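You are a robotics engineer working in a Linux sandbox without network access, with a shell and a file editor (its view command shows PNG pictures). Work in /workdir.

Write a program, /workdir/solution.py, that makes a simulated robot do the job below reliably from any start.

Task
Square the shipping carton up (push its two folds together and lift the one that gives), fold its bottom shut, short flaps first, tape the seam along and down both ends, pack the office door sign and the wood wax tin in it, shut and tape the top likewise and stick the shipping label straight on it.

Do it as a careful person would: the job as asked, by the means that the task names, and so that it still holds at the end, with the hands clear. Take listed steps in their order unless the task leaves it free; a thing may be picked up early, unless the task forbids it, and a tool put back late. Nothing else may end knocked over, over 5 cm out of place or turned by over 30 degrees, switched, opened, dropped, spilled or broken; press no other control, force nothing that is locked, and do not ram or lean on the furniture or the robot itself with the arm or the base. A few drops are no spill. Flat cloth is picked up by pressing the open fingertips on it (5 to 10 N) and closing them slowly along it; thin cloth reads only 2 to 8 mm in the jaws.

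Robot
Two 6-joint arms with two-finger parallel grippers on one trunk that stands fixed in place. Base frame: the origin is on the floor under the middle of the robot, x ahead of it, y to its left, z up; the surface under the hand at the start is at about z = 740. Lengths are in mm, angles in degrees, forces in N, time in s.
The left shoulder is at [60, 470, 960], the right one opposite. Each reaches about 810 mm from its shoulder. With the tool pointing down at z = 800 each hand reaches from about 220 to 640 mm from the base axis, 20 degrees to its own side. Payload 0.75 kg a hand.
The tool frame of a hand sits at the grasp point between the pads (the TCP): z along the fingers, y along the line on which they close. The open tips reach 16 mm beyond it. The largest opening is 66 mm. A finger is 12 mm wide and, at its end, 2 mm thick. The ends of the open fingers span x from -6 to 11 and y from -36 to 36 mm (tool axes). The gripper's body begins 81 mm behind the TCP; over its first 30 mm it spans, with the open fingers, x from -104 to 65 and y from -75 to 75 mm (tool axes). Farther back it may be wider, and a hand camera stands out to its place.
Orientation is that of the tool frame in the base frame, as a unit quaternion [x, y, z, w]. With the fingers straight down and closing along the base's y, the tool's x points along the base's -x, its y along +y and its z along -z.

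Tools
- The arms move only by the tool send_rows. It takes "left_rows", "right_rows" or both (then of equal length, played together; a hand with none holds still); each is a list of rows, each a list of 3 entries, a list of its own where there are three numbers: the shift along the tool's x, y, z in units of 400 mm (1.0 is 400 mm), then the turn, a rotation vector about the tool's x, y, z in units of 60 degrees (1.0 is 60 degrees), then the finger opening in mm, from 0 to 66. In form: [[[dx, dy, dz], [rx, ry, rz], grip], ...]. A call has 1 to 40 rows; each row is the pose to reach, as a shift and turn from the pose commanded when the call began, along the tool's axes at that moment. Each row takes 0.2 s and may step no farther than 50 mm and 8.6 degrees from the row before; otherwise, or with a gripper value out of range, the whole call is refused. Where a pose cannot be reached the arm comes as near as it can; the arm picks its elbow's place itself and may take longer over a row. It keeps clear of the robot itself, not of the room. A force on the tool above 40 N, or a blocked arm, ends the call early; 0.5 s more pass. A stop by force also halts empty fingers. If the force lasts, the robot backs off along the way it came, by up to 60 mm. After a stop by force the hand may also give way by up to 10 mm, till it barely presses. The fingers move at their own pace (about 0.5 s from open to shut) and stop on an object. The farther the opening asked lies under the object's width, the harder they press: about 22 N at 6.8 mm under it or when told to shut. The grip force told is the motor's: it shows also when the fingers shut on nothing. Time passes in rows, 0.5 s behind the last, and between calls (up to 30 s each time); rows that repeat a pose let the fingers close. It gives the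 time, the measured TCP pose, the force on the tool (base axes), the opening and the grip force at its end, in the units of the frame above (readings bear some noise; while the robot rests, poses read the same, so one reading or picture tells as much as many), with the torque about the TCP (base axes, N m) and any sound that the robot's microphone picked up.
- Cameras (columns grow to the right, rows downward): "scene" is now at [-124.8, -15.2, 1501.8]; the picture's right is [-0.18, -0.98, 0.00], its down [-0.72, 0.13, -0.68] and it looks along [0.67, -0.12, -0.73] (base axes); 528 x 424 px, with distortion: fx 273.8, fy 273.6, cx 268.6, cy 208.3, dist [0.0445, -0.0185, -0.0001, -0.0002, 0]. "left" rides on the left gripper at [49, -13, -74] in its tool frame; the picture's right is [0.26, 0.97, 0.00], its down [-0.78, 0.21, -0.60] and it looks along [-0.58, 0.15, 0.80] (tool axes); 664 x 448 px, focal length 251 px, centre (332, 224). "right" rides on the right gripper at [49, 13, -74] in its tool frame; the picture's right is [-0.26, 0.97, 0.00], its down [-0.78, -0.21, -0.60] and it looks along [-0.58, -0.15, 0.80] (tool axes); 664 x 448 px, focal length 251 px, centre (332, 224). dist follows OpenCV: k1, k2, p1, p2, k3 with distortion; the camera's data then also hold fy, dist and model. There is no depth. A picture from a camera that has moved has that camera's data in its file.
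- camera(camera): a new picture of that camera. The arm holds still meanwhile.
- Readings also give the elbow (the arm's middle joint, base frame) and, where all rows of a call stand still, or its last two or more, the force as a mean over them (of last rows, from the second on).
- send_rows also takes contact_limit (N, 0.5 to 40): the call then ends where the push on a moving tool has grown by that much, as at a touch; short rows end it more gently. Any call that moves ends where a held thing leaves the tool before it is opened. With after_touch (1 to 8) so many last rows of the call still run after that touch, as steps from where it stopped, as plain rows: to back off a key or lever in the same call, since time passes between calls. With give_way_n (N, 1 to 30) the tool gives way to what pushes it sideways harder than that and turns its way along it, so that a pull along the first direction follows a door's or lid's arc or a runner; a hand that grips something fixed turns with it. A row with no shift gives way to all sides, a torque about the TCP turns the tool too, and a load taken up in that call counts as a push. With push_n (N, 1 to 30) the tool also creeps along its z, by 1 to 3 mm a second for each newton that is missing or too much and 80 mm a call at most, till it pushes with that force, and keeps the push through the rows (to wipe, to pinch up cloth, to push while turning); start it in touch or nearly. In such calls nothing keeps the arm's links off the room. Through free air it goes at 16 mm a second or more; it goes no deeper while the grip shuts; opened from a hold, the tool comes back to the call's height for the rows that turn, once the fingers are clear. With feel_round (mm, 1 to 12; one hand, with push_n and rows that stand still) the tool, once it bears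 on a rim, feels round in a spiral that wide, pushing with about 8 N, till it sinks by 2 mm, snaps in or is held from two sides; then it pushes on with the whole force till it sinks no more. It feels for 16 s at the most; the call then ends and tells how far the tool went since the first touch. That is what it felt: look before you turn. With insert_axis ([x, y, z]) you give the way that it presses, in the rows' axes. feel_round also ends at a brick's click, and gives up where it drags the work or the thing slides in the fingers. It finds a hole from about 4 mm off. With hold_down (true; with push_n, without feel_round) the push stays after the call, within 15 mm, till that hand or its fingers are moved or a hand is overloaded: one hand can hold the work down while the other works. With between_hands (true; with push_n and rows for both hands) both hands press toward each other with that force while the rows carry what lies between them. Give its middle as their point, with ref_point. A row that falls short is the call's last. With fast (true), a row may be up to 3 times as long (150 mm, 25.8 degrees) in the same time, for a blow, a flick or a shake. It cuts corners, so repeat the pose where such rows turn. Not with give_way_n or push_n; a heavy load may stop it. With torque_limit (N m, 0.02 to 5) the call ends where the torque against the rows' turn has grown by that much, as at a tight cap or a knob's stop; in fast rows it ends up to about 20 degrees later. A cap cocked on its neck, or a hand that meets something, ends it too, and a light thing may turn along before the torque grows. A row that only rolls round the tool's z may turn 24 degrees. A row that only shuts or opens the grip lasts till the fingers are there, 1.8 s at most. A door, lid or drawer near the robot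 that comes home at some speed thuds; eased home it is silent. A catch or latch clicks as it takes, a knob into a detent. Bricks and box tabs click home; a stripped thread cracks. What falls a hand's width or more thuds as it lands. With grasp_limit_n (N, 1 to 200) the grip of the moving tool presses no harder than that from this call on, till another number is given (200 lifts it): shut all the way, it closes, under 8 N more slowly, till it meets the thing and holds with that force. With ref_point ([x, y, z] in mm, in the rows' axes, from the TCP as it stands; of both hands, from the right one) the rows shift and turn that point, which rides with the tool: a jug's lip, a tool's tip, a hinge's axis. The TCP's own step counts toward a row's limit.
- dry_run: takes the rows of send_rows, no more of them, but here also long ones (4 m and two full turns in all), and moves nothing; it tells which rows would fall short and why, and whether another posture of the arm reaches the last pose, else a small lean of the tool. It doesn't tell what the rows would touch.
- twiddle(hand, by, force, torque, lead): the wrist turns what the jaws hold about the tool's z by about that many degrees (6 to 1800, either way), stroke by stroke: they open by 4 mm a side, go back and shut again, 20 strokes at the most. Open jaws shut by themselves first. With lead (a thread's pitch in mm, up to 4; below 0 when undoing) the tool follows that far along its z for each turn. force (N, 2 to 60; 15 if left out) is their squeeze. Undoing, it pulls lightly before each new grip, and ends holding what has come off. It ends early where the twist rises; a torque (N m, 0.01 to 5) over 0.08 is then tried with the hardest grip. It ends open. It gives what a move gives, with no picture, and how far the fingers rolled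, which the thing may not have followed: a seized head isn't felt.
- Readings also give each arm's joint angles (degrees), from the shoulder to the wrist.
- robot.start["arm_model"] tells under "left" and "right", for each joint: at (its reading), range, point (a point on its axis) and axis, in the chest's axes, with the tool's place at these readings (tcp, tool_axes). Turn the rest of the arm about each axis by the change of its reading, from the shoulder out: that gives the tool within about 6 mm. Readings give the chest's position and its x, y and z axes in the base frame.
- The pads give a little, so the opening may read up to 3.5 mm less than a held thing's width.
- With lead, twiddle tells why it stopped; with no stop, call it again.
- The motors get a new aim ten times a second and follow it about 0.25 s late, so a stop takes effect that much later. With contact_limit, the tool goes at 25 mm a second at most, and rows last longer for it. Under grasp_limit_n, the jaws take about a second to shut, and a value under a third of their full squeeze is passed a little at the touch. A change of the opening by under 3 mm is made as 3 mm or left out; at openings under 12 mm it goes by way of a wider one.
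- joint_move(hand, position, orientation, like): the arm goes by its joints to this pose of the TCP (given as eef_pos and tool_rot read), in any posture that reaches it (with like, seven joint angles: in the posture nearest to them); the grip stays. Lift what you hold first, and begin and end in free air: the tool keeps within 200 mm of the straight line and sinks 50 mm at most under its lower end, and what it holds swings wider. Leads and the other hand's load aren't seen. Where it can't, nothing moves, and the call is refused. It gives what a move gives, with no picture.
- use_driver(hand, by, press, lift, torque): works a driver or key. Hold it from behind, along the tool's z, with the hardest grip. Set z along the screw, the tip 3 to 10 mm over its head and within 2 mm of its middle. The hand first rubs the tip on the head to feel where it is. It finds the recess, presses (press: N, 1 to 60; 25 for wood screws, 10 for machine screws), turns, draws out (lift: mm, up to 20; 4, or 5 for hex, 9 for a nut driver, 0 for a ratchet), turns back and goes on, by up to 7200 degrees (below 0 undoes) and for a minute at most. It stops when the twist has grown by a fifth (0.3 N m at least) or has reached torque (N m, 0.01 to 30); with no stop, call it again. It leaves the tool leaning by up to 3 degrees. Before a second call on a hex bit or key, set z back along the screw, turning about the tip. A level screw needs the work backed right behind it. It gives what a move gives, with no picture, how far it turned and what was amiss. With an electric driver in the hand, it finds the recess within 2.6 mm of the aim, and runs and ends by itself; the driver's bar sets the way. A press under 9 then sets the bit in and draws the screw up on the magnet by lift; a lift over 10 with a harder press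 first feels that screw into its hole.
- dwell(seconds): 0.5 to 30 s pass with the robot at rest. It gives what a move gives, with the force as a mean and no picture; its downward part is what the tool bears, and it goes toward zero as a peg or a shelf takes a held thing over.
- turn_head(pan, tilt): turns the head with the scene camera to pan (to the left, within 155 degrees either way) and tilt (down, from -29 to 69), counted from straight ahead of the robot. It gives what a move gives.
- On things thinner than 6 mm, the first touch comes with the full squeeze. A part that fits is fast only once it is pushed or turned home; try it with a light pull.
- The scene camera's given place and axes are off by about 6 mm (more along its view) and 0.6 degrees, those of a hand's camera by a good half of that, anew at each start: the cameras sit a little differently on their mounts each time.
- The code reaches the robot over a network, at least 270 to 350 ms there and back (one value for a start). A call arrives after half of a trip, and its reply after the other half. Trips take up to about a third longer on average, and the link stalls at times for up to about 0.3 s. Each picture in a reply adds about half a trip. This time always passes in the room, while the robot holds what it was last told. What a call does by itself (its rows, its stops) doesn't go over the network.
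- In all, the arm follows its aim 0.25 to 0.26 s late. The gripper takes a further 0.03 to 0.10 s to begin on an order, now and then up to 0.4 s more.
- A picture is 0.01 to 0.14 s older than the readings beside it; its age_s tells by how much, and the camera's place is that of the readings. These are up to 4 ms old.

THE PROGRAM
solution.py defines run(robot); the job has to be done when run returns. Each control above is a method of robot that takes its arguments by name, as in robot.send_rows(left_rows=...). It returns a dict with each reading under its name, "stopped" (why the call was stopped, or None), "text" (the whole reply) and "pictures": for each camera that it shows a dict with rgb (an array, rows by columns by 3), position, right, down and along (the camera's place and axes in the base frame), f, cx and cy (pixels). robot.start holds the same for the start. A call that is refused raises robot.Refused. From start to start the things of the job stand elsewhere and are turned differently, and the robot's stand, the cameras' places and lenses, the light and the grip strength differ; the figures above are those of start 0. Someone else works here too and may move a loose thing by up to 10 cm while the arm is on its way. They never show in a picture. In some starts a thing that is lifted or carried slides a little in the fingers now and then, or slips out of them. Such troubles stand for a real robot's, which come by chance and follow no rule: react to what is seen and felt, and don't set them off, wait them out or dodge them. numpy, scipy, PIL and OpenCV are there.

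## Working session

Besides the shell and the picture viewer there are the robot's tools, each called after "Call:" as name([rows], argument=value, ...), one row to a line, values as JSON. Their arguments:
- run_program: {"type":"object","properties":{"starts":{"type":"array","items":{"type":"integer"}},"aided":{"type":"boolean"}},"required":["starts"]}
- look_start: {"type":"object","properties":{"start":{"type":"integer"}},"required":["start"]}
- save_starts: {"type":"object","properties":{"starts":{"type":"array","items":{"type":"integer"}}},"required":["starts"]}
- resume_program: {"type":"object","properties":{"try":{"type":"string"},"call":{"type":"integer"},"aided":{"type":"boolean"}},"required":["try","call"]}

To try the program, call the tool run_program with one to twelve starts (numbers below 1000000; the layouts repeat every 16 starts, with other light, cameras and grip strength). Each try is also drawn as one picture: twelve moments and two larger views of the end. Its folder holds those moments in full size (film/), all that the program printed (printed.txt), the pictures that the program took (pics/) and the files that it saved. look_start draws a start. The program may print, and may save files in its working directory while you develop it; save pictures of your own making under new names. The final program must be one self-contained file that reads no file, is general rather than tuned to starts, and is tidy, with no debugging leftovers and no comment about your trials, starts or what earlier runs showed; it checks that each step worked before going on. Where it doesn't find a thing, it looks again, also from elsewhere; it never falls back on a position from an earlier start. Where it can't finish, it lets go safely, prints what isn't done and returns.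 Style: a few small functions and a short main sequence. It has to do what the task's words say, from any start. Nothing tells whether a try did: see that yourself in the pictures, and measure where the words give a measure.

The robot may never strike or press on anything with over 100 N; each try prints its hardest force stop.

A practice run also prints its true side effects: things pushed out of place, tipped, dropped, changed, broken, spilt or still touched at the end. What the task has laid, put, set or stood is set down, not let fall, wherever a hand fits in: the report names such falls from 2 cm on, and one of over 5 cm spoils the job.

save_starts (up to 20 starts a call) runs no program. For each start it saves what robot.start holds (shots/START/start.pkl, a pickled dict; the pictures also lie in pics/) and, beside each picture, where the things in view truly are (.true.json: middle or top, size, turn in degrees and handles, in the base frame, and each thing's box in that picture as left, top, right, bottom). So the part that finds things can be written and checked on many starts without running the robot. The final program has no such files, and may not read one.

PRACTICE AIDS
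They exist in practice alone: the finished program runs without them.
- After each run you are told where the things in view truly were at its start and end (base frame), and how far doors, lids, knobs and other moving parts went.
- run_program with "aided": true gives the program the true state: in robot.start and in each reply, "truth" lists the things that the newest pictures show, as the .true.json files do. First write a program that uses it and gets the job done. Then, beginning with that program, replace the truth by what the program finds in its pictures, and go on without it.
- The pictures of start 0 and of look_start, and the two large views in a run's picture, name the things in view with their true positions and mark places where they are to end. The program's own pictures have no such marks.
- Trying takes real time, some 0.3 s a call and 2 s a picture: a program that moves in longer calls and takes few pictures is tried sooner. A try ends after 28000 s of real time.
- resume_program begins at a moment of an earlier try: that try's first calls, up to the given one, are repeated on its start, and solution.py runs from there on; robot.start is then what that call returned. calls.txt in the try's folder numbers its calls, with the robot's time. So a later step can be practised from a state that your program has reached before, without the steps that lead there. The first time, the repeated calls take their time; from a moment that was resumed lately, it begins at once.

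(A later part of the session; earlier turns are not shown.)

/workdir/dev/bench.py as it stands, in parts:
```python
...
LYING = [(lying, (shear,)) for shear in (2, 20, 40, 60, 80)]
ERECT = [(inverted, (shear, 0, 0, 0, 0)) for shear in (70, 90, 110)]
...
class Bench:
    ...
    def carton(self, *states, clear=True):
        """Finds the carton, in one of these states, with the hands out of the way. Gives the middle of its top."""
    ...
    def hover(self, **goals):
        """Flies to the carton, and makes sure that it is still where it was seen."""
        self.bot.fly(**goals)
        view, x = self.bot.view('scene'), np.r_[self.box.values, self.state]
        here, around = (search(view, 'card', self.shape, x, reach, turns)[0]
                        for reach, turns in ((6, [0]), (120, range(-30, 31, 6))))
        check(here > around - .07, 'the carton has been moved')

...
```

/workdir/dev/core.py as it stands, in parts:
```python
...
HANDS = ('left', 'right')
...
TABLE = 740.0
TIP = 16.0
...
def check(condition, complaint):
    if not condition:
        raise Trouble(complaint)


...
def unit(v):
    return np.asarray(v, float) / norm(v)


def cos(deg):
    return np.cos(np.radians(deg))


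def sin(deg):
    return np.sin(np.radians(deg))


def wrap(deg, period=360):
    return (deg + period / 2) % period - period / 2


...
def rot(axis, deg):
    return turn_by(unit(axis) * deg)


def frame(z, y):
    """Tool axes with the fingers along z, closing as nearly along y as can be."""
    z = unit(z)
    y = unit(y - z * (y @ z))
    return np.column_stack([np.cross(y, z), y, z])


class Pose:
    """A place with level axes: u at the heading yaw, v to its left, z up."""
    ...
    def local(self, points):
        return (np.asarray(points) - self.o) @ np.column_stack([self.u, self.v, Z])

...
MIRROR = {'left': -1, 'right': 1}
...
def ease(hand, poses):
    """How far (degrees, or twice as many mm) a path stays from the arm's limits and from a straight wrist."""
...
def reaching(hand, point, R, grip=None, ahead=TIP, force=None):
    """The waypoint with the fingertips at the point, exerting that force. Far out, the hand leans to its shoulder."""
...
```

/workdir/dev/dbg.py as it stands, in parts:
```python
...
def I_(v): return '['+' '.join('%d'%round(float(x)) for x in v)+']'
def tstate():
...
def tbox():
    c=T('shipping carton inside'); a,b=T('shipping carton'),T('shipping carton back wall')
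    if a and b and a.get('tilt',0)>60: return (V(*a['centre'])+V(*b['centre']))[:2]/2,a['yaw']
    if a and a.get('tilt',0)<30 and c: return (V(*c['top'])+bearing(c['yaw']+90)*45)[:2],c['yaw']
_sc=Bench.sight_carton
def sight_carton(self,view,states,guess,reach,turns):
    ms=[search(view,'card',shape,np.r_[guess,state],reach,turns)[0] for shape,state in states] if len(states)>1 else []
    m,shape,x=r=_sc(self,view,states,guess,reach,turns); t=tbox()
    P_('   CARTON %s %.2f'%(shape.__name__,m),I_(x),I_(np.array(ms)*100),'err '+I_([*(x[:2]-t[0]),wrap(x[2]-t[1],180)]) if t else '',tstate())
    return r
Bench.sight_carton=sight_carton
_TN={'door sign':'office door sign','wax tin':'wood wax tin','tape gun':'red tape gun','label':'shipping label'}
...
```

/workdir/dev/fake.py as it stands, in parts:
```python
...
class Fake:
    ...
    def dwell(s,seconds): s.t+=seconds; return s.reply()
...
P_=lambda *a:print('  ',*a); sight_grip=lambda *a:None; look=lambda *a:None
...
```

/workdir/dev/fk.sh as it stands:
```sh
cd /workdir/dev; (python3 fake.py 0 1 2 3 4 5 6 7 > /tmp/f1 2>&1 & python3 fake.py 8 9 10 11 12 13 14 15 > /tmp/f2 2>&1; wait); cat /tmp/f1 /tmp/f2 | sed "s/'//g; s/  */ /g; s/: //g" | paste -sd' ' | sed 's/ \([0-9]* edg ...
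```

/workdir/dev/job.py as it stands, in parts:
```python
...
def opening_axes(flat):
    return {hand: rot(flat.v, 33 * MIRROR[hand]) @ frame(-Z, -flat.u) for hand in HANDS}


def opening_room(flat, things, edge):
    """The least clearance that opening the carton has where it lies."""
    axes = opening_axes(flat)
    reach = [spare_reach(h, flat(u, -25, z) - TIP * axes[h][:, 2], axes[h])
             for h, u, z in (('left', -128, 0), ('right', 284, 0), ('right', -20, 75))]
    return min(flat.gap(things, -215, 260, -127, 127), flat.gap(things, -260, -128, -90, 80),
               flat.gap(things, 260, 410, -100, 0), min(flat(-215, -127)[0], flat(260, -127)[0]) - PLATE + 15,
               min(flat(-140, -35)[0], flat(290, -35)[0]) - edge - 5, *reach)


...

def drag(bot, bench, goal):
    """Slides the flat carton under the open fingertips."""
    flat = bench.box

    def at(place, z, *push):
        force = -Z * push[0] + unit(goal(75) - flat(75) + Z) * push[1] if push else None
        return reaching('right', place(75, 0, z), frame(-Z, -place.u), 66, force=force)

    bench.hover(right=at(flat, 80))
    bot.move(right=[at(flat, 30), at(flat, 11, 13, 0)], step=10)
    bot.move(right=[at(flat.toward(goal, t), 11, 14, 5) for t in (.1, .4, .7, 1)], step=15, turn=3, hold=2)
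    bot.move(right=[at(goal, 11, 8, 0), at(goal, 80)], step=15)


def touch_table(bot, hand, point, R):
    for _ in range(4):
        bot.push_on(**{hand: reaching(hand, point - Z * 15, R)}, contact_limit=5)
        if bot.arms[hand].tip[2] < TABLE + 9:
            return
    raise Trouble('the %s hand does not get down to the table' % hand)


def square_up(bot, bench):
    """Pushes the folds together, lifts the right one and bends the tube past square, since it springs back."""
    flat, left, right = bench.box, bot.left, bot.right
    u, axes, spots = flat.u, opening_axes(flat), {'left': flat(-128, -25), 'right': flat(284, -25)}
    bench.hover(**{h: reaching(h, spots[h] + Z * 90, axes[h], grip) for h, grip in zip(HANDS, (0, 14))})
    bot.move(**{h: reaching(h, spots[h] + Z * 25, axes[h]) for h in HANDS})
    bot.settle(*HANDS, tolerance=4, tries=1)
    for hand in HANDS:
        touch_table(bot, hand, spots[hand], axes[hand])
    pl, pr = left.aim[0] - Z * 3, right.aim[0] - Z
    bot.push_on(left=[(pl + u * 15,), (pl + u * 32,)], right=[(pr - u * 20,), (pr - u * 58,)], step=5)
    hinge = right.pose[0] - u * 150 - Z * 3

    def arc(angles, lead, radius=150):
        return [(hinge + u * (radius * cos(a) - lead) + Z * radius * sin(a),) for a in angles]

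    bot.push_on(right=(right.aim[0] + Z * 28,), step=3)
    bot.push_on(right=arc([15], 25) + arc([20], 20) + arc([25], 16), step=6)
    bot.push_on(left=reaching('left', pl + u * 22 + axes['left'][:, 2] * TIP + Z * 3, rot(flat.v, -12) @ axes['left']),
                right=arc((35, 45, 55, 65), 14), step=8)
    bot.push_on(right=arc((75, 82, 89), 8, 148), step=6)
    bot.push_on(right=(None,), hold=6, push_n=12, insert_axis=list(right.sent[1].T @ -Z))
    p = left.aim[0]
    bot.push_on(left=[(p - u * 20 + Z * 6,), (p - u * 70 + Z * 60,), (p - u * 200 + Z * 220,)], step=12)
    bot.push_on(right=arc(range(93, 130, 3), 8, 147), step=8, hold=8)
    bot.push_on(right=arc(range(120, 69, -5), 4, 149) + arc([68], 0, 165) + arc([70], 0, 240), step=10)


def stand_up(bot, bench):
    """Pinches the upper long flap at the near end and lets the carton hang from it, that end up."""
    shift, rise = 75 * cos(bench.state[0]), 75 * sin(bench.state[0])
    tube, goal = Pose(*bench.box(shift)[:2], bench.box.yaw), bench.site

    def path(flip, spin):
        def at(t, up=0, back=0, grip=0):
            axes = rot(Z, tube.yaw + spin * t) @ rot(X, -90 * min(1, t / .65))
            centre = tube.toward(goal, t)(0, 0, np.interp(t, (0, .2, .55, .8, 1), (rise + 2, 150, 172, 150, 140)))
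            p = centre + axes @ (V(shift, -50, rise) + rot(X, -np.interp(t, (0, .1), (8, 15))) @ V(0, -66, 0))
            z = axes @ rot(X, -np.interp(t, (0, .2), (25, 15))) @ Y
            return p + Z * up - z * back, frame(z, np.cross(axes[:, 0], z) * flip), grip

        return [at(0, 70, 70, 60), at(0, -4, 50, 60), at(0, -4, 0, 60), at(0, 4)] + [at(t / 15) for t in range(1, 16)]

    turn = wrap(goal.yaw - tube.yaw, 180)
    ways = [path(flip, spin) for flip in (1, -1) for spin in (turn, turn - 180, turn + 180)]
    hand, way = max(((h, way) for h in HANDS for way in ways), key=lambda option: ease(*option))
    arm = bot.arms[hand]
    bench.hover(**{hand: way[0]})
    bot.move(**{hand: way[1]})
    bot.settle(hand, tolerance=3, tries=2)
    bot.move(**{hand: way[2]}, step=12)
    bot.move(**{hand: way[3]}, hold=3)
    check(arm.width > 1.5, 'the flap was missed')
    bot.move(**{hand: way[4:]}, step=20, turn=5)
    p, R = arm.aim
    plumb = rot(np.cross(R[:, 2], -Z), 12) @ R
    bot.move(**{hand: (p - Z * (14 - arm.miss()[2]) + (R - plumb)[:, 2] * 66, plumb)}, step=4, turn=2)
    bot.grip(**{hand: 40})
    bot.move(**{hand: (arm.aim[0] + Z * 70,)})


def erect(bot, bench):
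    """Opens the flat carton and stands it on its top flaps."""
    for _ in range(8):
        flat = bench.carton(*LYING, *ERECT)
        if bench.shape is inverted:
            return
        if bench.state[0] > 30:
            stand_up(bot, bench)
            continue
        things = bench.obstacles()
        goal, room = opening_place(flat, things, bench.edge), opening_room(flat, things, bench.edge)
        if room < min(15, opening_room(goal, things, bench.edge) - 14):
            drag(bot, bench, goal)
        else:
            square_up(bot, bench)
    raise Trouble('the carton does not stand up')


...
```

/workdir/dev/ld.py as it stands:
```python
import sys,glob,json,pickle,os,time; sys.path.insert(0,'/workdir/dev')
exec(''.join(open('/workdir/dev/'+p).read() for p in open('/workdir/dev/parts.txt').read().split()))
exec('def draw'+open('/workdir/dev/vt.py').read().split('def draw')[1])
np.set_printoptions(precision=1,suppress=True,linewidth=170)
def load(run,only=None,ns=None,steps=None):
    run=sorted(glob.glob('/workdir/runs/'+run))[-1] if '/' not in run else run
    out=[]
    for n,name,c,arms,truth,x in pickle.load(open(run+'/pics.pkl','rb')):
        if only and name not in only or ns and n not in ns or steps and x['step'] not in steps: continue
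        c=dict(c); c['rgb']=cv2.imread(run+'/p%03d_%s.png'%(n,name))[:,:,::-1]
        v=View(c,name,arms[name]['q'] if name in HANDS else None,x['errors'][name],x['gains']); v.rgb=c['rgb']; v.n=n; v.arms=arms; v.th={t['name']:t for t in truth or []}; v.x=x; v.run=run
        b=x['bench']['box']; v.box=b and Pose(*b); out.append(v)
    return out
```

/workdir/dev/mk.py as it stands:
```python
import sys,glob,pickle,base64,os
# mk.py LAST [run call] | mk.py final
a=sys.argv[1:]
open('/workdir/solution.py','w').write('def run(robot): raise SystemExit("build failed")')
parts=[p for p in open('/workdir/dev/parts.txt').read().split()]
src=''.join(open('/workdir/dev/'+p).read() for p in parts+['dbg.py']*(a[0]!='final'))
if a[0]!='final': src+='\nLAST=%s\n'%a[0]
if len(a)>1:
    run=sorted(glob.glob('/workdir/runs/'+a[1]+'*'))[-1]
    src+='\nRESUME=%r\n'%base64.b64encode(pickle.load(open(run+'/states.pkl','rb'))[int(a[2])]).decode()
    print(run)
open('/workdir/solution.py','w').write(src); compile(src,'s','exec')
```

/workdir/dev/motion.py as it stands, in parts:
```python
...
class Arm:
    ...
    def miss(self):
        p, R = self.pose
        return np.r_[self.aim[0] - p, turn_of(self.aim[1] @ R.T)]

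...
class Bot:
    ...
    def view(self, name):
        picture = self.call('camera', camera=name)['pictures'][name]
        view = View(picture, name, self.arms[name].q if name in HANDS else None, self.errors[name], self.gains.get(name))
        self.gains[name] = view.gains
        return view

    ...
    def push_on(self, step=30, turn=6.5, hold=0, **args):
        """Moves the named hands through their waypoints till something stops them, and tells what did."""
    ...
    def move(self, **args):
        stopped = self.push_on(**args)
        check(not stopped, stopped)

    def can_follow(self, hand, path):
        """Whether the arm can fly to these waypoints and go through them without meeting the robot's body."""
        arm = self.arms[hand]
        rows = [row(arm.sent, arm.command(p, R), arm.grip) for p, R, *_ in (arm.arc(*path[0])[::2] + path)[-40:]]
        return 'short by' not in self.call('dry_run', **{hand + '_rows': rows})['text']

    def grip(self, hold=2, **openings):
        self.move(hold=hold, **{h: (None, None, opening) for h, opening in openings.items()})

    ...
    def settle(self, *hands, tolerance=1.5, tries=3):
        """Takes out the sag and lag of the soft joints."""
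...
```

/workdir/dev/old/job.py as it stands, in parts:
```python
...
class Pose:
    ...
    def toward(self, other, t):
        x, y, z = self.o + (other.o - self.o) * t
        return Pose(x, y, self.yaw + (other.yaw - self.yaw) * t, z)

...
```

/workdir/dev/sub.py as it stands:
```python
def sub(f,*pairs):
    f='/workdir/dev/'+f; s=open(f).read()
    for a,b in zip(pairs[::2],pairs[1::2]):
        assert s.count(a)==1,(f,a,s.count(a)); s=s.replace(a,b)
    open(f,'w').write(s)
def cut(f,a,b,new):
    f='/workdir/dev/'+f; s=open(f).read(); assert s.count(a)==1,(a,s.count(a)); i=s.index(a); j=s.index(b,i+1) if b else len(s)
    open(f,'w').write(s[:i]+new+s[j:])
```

```bash
cd /workdir; grep -E "^pitch|^>>" runs/065_start0/log.txt; grep '!' runs/065_start0/log.txt | cut -c1-150| sed 's/[0-9.]\+/N/g' | sort | uniq -c | sort -rn | head -5
```

```text
pitch 25 yaw -100
>> 290 r13-r13+       r22+           r24+           r23+           r20+           r16-r16+      
>> 310 r11-r11+       r21+           r26+           r24+           r20+           r16+          
>> 330 r11-r11+       r21+           r27+           r24+           r20+           r16+          
>> 350 r10+           r20+           r27+           r24+           r21+           r16+          
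>> 370 r10+           r20+           r27+           r24+           r21+           r16+          
pitch 25 yaw -85
>> 290 r0-r0-         r7-r7+         r17+           r26+           r25+           r22+          
>> 310 r-2-r-2-       r6-r6+         r16+           r26+           r25+           r22+          
>> 330 r-3-r-3-       r5-r5+         r15+           r25+           r25+           r22+          
>> 350 r-4-r-4-       r5+            r15+           r25+           r25+           r22+          
>> 370 r-3-r-3-       r5+            r15+           r25+           r25+           r21+          
pitch 25 yaw -70
>> 290                               r1-r1-         r11+           r20+           r26+          
>> 310                               r1+            r10+           r19+           r26+          
>> 330                               r0+            r9+            r18+           r26+          
>> 350                               r0+            r8+            r17+           r26+          
>> 370                               r-1+           r7+            r17+           r25+          
pitch 40 yaw -100
>> 290 r12-r12+       r21+           r26+           r23+           r20+           r16-r16+      
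>> 310 r11-r11+       r21+           r27+           r24+           r20+           r16+          
>> 330 r11-r11+       r21+           r27+           r24+           r20+           r16+          
>> 350 r11+           r21+           r27+           r24+           r21+           r16+          
>> 370 r12+           r21+           r27+           r24+           r21+           r16+          
pitch 40 yaw -85
>> 290 r0-r0-         r8-r8+         r17+           r27+           r25+           r22+          
>> 310 r0-r0-         r7+            r17+           r27+           r25+           r22+          
>> 330 r0-r0-         r7+            r17+           r27+           r25+           r22+          
>> 350 r0-r0-         r8+            r17+           r27+           r25+           r22+          
>> 370 r0+            r9+            r18+           r27+           r25+           r21+          
pitch 40 yaw -70
>> 290                r-3-r-3-       r4+            r13+           r23+           r26+          
>> 310                r-3-r-3-       r4+            r13+           r23+           r26+          
>> 330                r-2-r-3-       r5+            r14+           r23+           r26+          
>> 350                r-1-           r5+            r14+           r23+           r26+          
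>> 370                r0+            r6+            r14+           r23+           r25+          
    151    ! every row is in reach
      8    ! right hand would fall short: row N, N, N, N, N, N, N, N, N, N, N, N, N, N, N, N, N, N, N, N (row N: joint N at its end (N is a
      5    ! right hand would fall short: row N, N, N, N, N, N, N, N, N, N, N, N, N, N, N, N, N, N, N (row N: joint N at its end (N is at th
      5    ! right hand would fall short: row N, N, N, N, N, N, N, N, N, N, N, N, N, N, N, N, N, N (row N: joint N at its end (N is at the sh
      4    ! right hand would fall short: row N, N, N, N (row N: the arm would meet the robot's body; short by N mm and N degrees; another posture o
```

```bash
cd /workdir/dev; cat > t2.py <<'E'
from ld import *
for f in ((329,-44,-94),(446,-97,-74),(340,-116,-87),(324,-196,-93),(404,-180,-92)):
    flat=Pose(*f); ax=opening_axes(flat)
    for h,u in (('left',-110),('right',266)):
        pt=flat(u,-25,4); p,R,_=reaching(h,pt,ax[h]); o=[]
        for F in (-flat.u*MIRROR[h]*14,-Z*14):
            p2,R2,_=reaching(h,pt,ax[h],force=F); o.append(flat.local(p2+TIP*R2[:,2])-flat.local(pt))
        print(f,h,*o)
E
python3 t2.py
```

```text
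(329, -44, -94) left [ 21.5 -11.1  10.2] [-10.2  -9.2 -16.5]
(329, -44, -94) right [-11.9  -2.1   3.7] [ 3.6 -5.5 -5.3]
(446, -97, -74) left [ 18.  -11.1  15.4] [-15.6  -7.3 -25. ]
(446, -97, -74) right [-38.7  -2.3   0.5] [  0.4 -11.  -14.5]
(340, -116, -87) left [ 19.3 -11.8  13.6] [-13.7  -8.1 -21.7]
(340, -116, -87) right [-15.6  -6.4   1.2] [ 1.2 -5.6 -5.3]
(324, -196, -93) left [ 22.2 -18.8  14.8] [-15.1  -9.3 -27.9]
(324, -196, -93) right [-13.9  -7.6   0.9] [ 0.8 -3.1 -3.5]
(404, -180, -92) left [ 27.5 -25.   14. ] [-14.4 -10.5 -30. ]
(404, -180, -92) right [-19.8  -6.1   0.7] [ 0.6 -6.6 -6.6]
```

```bash
cd /workdir/dev; cat > e.py <<'E'
from sub import sub,cut
cut('job.py','def drag(','def touch_table(','''def drag(bot, bench, goal):
    """Slides the flat carton under the open fingertips."""
    flat = bench.box

    def at(place, z, pull=0):
        return reaching('right', place(75, 0, z), frame(-Z, -place.u), 66, force=unit(goal(75) - flat(75) + Z) * pull)

    bench.hover(right=at(flat, 80))
    bot.move(right=[at(flat, 40), at(flat, 22)], step=10)
    bot.move(right=(None,), hold=5, push_n=7)
    bot.move(right=[at(flat.toward(goal, t), 22, 4) for t in (.1, .4, .7, 1)], step=15, turn=3, hold=2, push_n=7)
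    bot.move(right=[at(goal, 30), at(goal, 90)], step=15)
    bench.box = goal


''')
cut('job.py','def square_up(','def stand_up(','''def square_up(bot, bench):
    """Pushes the folds together, lifts the right one and bends the tube past square, since it springs back."""
    flat, left, right = bench.box, bot.left, bot.right
    u, axes, spots = flat.u, opening_axes(flat), {'left': flat(-128, -25), 'right': flat(284, -25)}
    bench.hover(**{h: reaching(h, spots[h] + Z * 90, axes[h], grip) for h, grip in zip(HANDS, (0, 14))})
    bot.move(**{h: reaching(h, spots[h] + Z * 25, axes[h]) for h in HANDS})
    bot.settle(*HANDS, tolerance=2.5, tries=2)
    for hand in HANDS:
        touch_table(bot, hand, spots[hand], axes[hand])

    def fold(tip, push):
        return reaching('right', tip, axes['right'], force=-u * push)

    def arc(angles, push, radius=150):
        return [fold(hinge + u * (radius * cos(a) - 4) + Z * radius * sin(a), push) for a in angles]

    stop, tip = left.aim[0] - Z * 3, flat(265, -25, right.tip[2] - TABLE + 5)
    bot.push_on(left=[(stop + u * k,) for k in (0, 15, 29)],
                right=[fold(tip + u * 19, 0), fold(tip, 0), fold(tip, 14)], step=5)
    hinge = right.tip - u * 150 - Z * 5
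    bot.push_on(right=arc([12], 13), step=3)
    bot.push_on(right=arc([15], 10) + arc([20], 8) + arc([25], 7), step=6)
    bot.push_on(left=reaching('left', stop + u * 22 + axes['left'][:, 2] * TIP + Z * 3, rot(flat.v, -12) @ axes['left']),
                right=arc((35, 45, 55, 65), 5), step=8)
    bot.push_on(right=arc((75, 82, 89), 2, 148), step=6)
    bot.push_on(right=(None,), hold=6, push_n=12, insert_axis=list(right.sent[1].T @ -Z))
    p = left.aim[0]
    bot.push_on(left=[(p - u * 20 + Z * 6,), (p - u * 70 + Z * 60,), (p - u * 200 + Z * 220,)], step=12)
    bot.push_on(right=arc(range(93, 130, 3), 2, 147), step=8, hold=8)
    bot.view('scene'); bot.view('right')
    bot.push_on(right=arc(range(120, 84, -5), 0, 150), step=10)
    bot.view('scene'); bot.view('right')
    bot.push_on(right=(right.aim[0] - right.aim[1][:, 2] * 40, None, 24), step=6)
    bot.view('scene'); bot.view('right')
    bot.push_on(right=(right.aim[0] + Z * 60,))


''')
sub('job.py','''    ways = [path(flip, spin) for flip in (1, -1) for spin in (turn, turn - 180, turn + 180)]
    hand, way = max(((h, way) for h in HANDS for way in ways), key=lambda option: ease(*option))
    arm = bot.arms[hand]
    bench.hover(**{hand: way[0]})
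    bot.move(**{hand: way[1]})
    bot.settle(hand, tolerance=3, tries=2)
    bot.move(**{hand: way[2]}, step=12)
    bot.move(**{hand: way[3]}, hold=3)
    check(arm.width > 1.5, 'the flap was missed')
    bot.move(**{hand: way[4:]}, step=20, turn=5)
    p, R = arm.aim
    plumb = rot(np.cross(R[:, 2], -Z), 12) @ R
    bot.move(**{hand: (p - Z * (14 - arm.miss()[2]) + (R - plumb)[:, 2] * 66, plumb)}, step=4, turn=2)
    bot.grip(**{hand: 40})
    bot.move(**{hand: (arm.aim[0] + Z * 70,)})
''','''    ways = [(hand, path(flip, turn + more)) for hand in HANDS for flip in (1, -1) for more in (0, -180, 180)]
    ways.sort(key=lambda option: -ease(*option))
    hand, way = next((option for option in ways[:4] if bot.can_follow(*option)), ways[0])
    arm = bot.arms[hand]
    bench.hover(**{hand: way[0]})
    bot.move(**{hand: way[1]})
    bot.settle(hand, tolerance=3, tries=2)
    bot.move(**{hand: way[2]}, step=12)
    bot.move(**{hand: way[3]}, hold=3)
    check(arm.width > 1.5, 'the flap was missed')
    bot.move(**{hand: way[4:]}, step=20, turn=5)
    p, R = arm.aim
    plumb = rot(np.cross(R[:, 2], -Z), 12) @ R
    bot.move(**{hand: (p - Z * (14 - arm.miss()[2]) + (R - plumb)[:, 2] * 66, plumb)}, step=4, turn=2)
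    bot.grip(**{hand: 40})
    bot.move(**{hand: (arm.aim[0] + Z * 70,)})
    bench.box = goal
''','''min(flat(-140, -35)[0], flat(290, -35)[0]) - edge - 5, *reach)''','''min(flat(-140, -35)[0], flat(290, -35)[0]) - edge - 5, flat(-40)[1] + 175, *reach)''',
'''    for _ in range(8):
        flat = bench.carton(*LYING, *ERECT)
''','''    for patience in range(8):
        flat = bench.carton(*LYING, *ERECT)
''','''        if room < min(15, opening_room(goal, things, bench.edge) - 14):''','''        if room < min(15, opening_room(goal, things, bench.edge) - 14) - 5 * patience:''')
cut('dbg.py','def sight_carton(','Bench.sight_carton=','''def sight_carton(self,view,states,guess,reach,turns):
    m,shape,x=r=_sc(self,view,states,guess,reach,turns); t=tbox()
    P_('   CARTON %s %.2f'%(shape.__name__,m),I_(x),'err '+I_([*(x[:2]-t[0]),wrap(x[2]-t[1],180)]) if t else '',tstate())
    return r
''')
E
python3 e.py; cat fake.py; sh fk.sh
```

```text
# offline check of reach, joint margins and row limits over the 16 layouts, with perfect perception
import sys,glob,json,traceback,collections
exec(''.join(open('/workdir/dev/'+p).read() for p in open('/workdir/dev/parts.txt').read().split()))
np.set_printoptions(precision=1,suppress=True,linewidth=170)
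DB=json.load(open('/workdir/dev/layouts.json'))
def truths(d):
    th={}
    for f in glob.glob(d+'/pics/000*.true.json'):
        for x in json.load(open(f))['things']: th[x['name']]=x
    return th
def where(): return next((f.name for f in traceback.extract_stack()[::-1] if f.name not in('where','reply','send_rows','joint_move','call','play','push_on','move','fly','hover','rest','grip','settle','go','take','let_go','resync','close_in','<lambda>')),'')
def why(h,p,R):
    q=inverse(h,p,R,1); o=[(spare_reach(h,p,R)/2,'reach'),(q[4]-8,'straight')]+[(q[k]-LOW[k],'q%d-'%k) for k in range(6)]+[(HIGH[k]-q[k],'q%d+'%k) for k in range(6)]
    v,n=min(o); return v,n+'@%d'%p[2]
class Fake:
    class Refused(Exception): pass
    def __init__(s):
        s.pose={h:REST[h] for h in HANDS}; s.w=dict(left=66,right=66); s.worst=collections.defaultdict(lambda:(99,'')); s.t=0; s.start=s.reply()
    def reply(s,stopped=None):
        r=dict(stopped=stopped,text=''); s.t+=.85
        for h in HANDS:
            p,R=s.pose[h]; r.update({h+'_eef_pos':p,h+'_tool_rot':Rotation.from_matrix(R).as_quat(),h+'_joint angles':np.insert(inverse(h,p,R,1),2,0),h+'_force':[0,0,0],h+'_width':max(s.w[h],3)})
        return r
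    def send_rows(s,**a):
        s.t+=.2*len(a.get('left_rows') or a['right_rows'])
        for h in HANDS:
            if h+'_rows' in a:
                p,R=s.pose[h]; last=np.zeros(3),np.zeros(3); P=[(p,R)]
                for d,r,g in a[h+'_rows']:
                    d,r=V(*d)*400,V(*r)*60
                    if norm(d-last[0])>50 or max(norm(r-last[1]),norm(turn_of(turn_by(last[1]).T@turn_by(r))))>8.6: print('   ROW',where(),h,norm(d-last[0]),norm(r-last[1]))
                    last=d,r; P.append((p+R@d,R@turn_by(r))); s.w[h]=g
                    if 'contact_limit' in a and (P[-1][0]+TIP*P[-1][1][:,2])[2]<744: P[-1]=(P[-1][0]+Z*(744-(P[-1][0]+TIP*P[-1][1][:,2])[2]),P[-1][1]); s.pose[h]=P[-1]; return s.reply('touch')
                s.pose[h]=P[-1]; k=where()+':'+h[0]; s.worst[k]=min(s.worst[k],min(why(h,*p) for p in P[1:]),(ease(h,P[1:])+.01,'flip'))
        return s.reply()
    def joint_move(s,hand,position,orientation,like): s.pose[hand]=V(*position),Rotation.from_quat(orientation).as_matrix(); return s.reply()
    def dwell(s,seconds): s.t+=seconds; return s.reply()
Bot.view=lambda s,n:None
def take(s,bot): bot.grip(**{s.hand:0}); s.held=True
Thing.take=take; Thing.still_held=lambda s,b:s.held
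Bench.find=lambda s,t,v=None:(v is None and t is not s.gun and s.bot.rest(),t.place)[1]
Bench.close_in=lambda s,t,hover:(s.bot.fly(**{t.hand:hover(t.place)}),t.place)[1]
Bench.hover=lambda s,**g:s.bot.fly(**g)
Bench.carton=lambda s,*a,clear=True,**k:(clear and s.bot.rest(),s.box)[1]
Bench.free_spot=lambda s,t:Pose(400 if t is s.sign else 300,340 if t is s.tin else 290,0)
P_=lambda *a:print('  ',*a); sight_grip=lambda *a:None; look=lambda *a:None
def after(name,f):
    g=globals()[name]
    def h(bot,bench,*a): g(bot,bench,*a); f(bench,*a)
    globals()[name]=h
def setb(b,shape,state,p=None): b.shape,b.state,b.box=shape,V(*state),(p or b.box).at(TOPS[shape])
after('drag',lambda b,g:(print('   drag',b.box.values,'->',g.values,'%.0f %.0f'%(opening_room(b.box,b.obstacles(),b.edge),opening_room(g,b.obstacles(),b.edge))),setb(b,lying,[2],g)))
after('square_up',lambda b:setb(b,lying,[65]))
after('stand_up',lambda b:setb(b,inverted,(65,0,0,0,0),b.site))
after('carry',lambda b,g,*a:setb(b,b.shape,OPEN,g))
after('lay_tape',lambda b:setb(b,b.shape,SHUT))
after('swivel',lambda b,g:setb(b,inverted,SHUT,g))
after('roll_over',lambda b,g:setb(b,upright,OPEN,g))
tot=collections.defaultdict(list)
for s in [int(x) for x in sys.argv[1:]] or range(16):
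    f=Fake(); bot=Bot(f); b=Bench(bot); b.edge,L=DB[s]; b.site=Pose(max(340,b.edge+75),-90,-41)
    for t,x in zip(b.things,L): t.place=Pose(*x)
    setb(b,lying,[2],Pose(*L[4]))
    print(s,'edge',b.edge)
    for name,step,*args in plan(b)[2:]:
        try: step(bot,b,*args)
        except Trouble as t: print('   TROUBLE',name,t)
    print('   %.0fs'%f.t,' '.join('%s=%d(%s)'%(k,round(v[0]),v[1]) for k,v in f.worst.items() if v[0]<4))
0 edge 236.0  drag [320. -30. -90.] -> [320. -30. -90.] 23 23 Traceback (most recent call last):  File "/workdir/dev/fake.py", line 66, in <module>  trystep(bot,b,*args)  ~~~~^^^^^^^^^^^^^  File "<string>", line 1063, in erect  File "/workdir/dev/fake.py", line 49, in h  def h(bot,bench,*a)g(bot,bench,*a); f(bench,*a)  ~^^^^^^^^
8 edge 288.0  drag [380. -80. -95.] -> [380. -80. -95.] 23 23 Traceback (most recent call last):  File "/workdir/dev/fake.py", line 66, in <module>  trystep(bot,b,*args)  ~~~~^^^^^^^^^^^^^  File "<string>", line 1063, in erect  File "/workdir/dev/fake.py", line 49, in h  def h(bot,bench,*a)g(bot,bench,*a); f(bench,*a)  ~^^^^^^^^
```

```bash
cd /workdir/dev; python3 - <<'E'
from sub import sub
sub('fake.py',"    def dwell(s,seconds)","    def dry_run(s,**a): return dict(text='')\n    def dwell(s,seconds)",
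"def after(name,f):\n    g=globals()[name]\n    def h(bot,bench,*a): g(bot,bench,*a); f(bench,*a)","def after(name,f):\n    g=globals()[name]\n    def h(bot,bench,*a): b=bench.box; g(bot,bench,*a); bench.box=b; f(bench,*a)")
E
sh fk.sh; tail -5 /tmp/f1
```

```text
0 edge 236.0  drag [ 501. -161.5 -120. ] -> [320. -30. -90.] -77 23  (0, -1) 8.692219255287348  893s set_down:l=3(straight@757)
1 edge 244.0  drag [ 394.9 -138.6 -87. ] -> [350. -20. -95.] -43 24  (0, -1) 12.0  885s set_down:l=3(straight@757)
2 edge 226.0  drag [ 355.5 -152.4 -75. ] -> [ 340. -200. -100.] -44 -0  (0, -1) 12.0  901s set_down:l=3(straight@757)
3 edge 274.0  drag [ 494.4 -210. -81. ] -> [ 410. -160. -105.] -27 19  (0, -1) 12.0  897s pick_up:l=4(q1+@761) set_down:l=3(straight@758)
4 edge 236.0  drag [ 395.9 -148.9 -86. ] -> [320. -50. -90.] -46 21  (0, -1) 12.0  888s set_down:l=3(straight@757)
5 edge 272.0  drag [ 499.2 -171.4 -79. ] -> [370. -60. -80.] -50 34  (0, -1) 12.0  897s set_down:l=3(straight@757)
6 edge 320.0  drag [ 546.8 -247.9 -108. ] -> [ 400. -180. -90.] -118 34  (15, -1) 10.5  896s pick_up:l=4(q1+@760) set_down:l=3(straight@757) shut_long_flaps:l=0(q5-@1013) swivel:r=2(reach@996)
7 edge 234.0  drag [ 387.9 -161.6 -87. ] -> [340. -70. -85.] -46 23  (0, -1) 12.0  887s set_down:l=3(straight@757)
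8 edge 288.0  drag [400.8 -87.1 -72. ] -> [380. -80. -95.] -44 23  (15, -1) 10.5  887s set_down:l=3(straight@757) seal:r=1(straight@897) shut_long_flaps:l=4(q5-@1013) take_gun:r=-5(straight@808) lay_tape:r=3(q5-@1044) return_gun:r=-4(straight@867)
9 edge 226.0  drag [416. -99.8 -73. ] -> [ 330. -100. -95.] -37 11  (0, -1) 12.0  886s set_down:l=3(straight@757) take_gun:r=2(straight@822)
10 edge 298.0  drag [ 501.5 -148.7 -128. ] -> [ 420. -180. -100.] -103 27  (15, -1) 10.5  894s set_down:l=3(straight@758) shut_long_flaps:l=2(q5-@1013)
11 edge 230.0  drag [456.2 -56.4 -79. ] -> [330. -20. -90.] -46 27  (0, -1) 12.0  863s 
12 edge 232.0  drag [ 420. -105. -90.] -> [320. -40. -90.] -43 16  (0, -1) 12.0  885s set_down:l=3(straight@758)
13 edge 328.0  drag [ 469.5 -146.4 -75. ] -> [440. -60. -75.] -40 36  (0, -1) 12.0  903s set_down:l=3(straight@757) shut_long_flaps:l=-1(q5-@1013) take_gun:r=3(straight@762) swivel:r=0(reach@994)
14 edge 222.0  drag [ 492.8 -235.1 -103. ] -> [ 310. -140. -90.] -52 13  (0, -1) 12.0  890s set_down:l=3(straight@758)
15 edge 224.0  drag [ 343.3 -142.2 -80. ] -> [ 320. -100. -85.] -37 5  (0, -1) 12.0  886s set_down:l=3(straight@757)
   896s pick_up:l=4(q1+@760) set_down:l=3(straight@757) shut_long_flaps:l=0(q5-@1013) swivel:r=2(reach@996)
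7 edge 234.0
   drag [ 387.9 -161.6  -87. ] -> [340. -70. -85.] -46 23
   (0, -1) 12.0
   887s set_down:l=3(straight@757)
```

```bash
cd /workdir; python3 dev/mk.py 8
```

```text
(no output)
```

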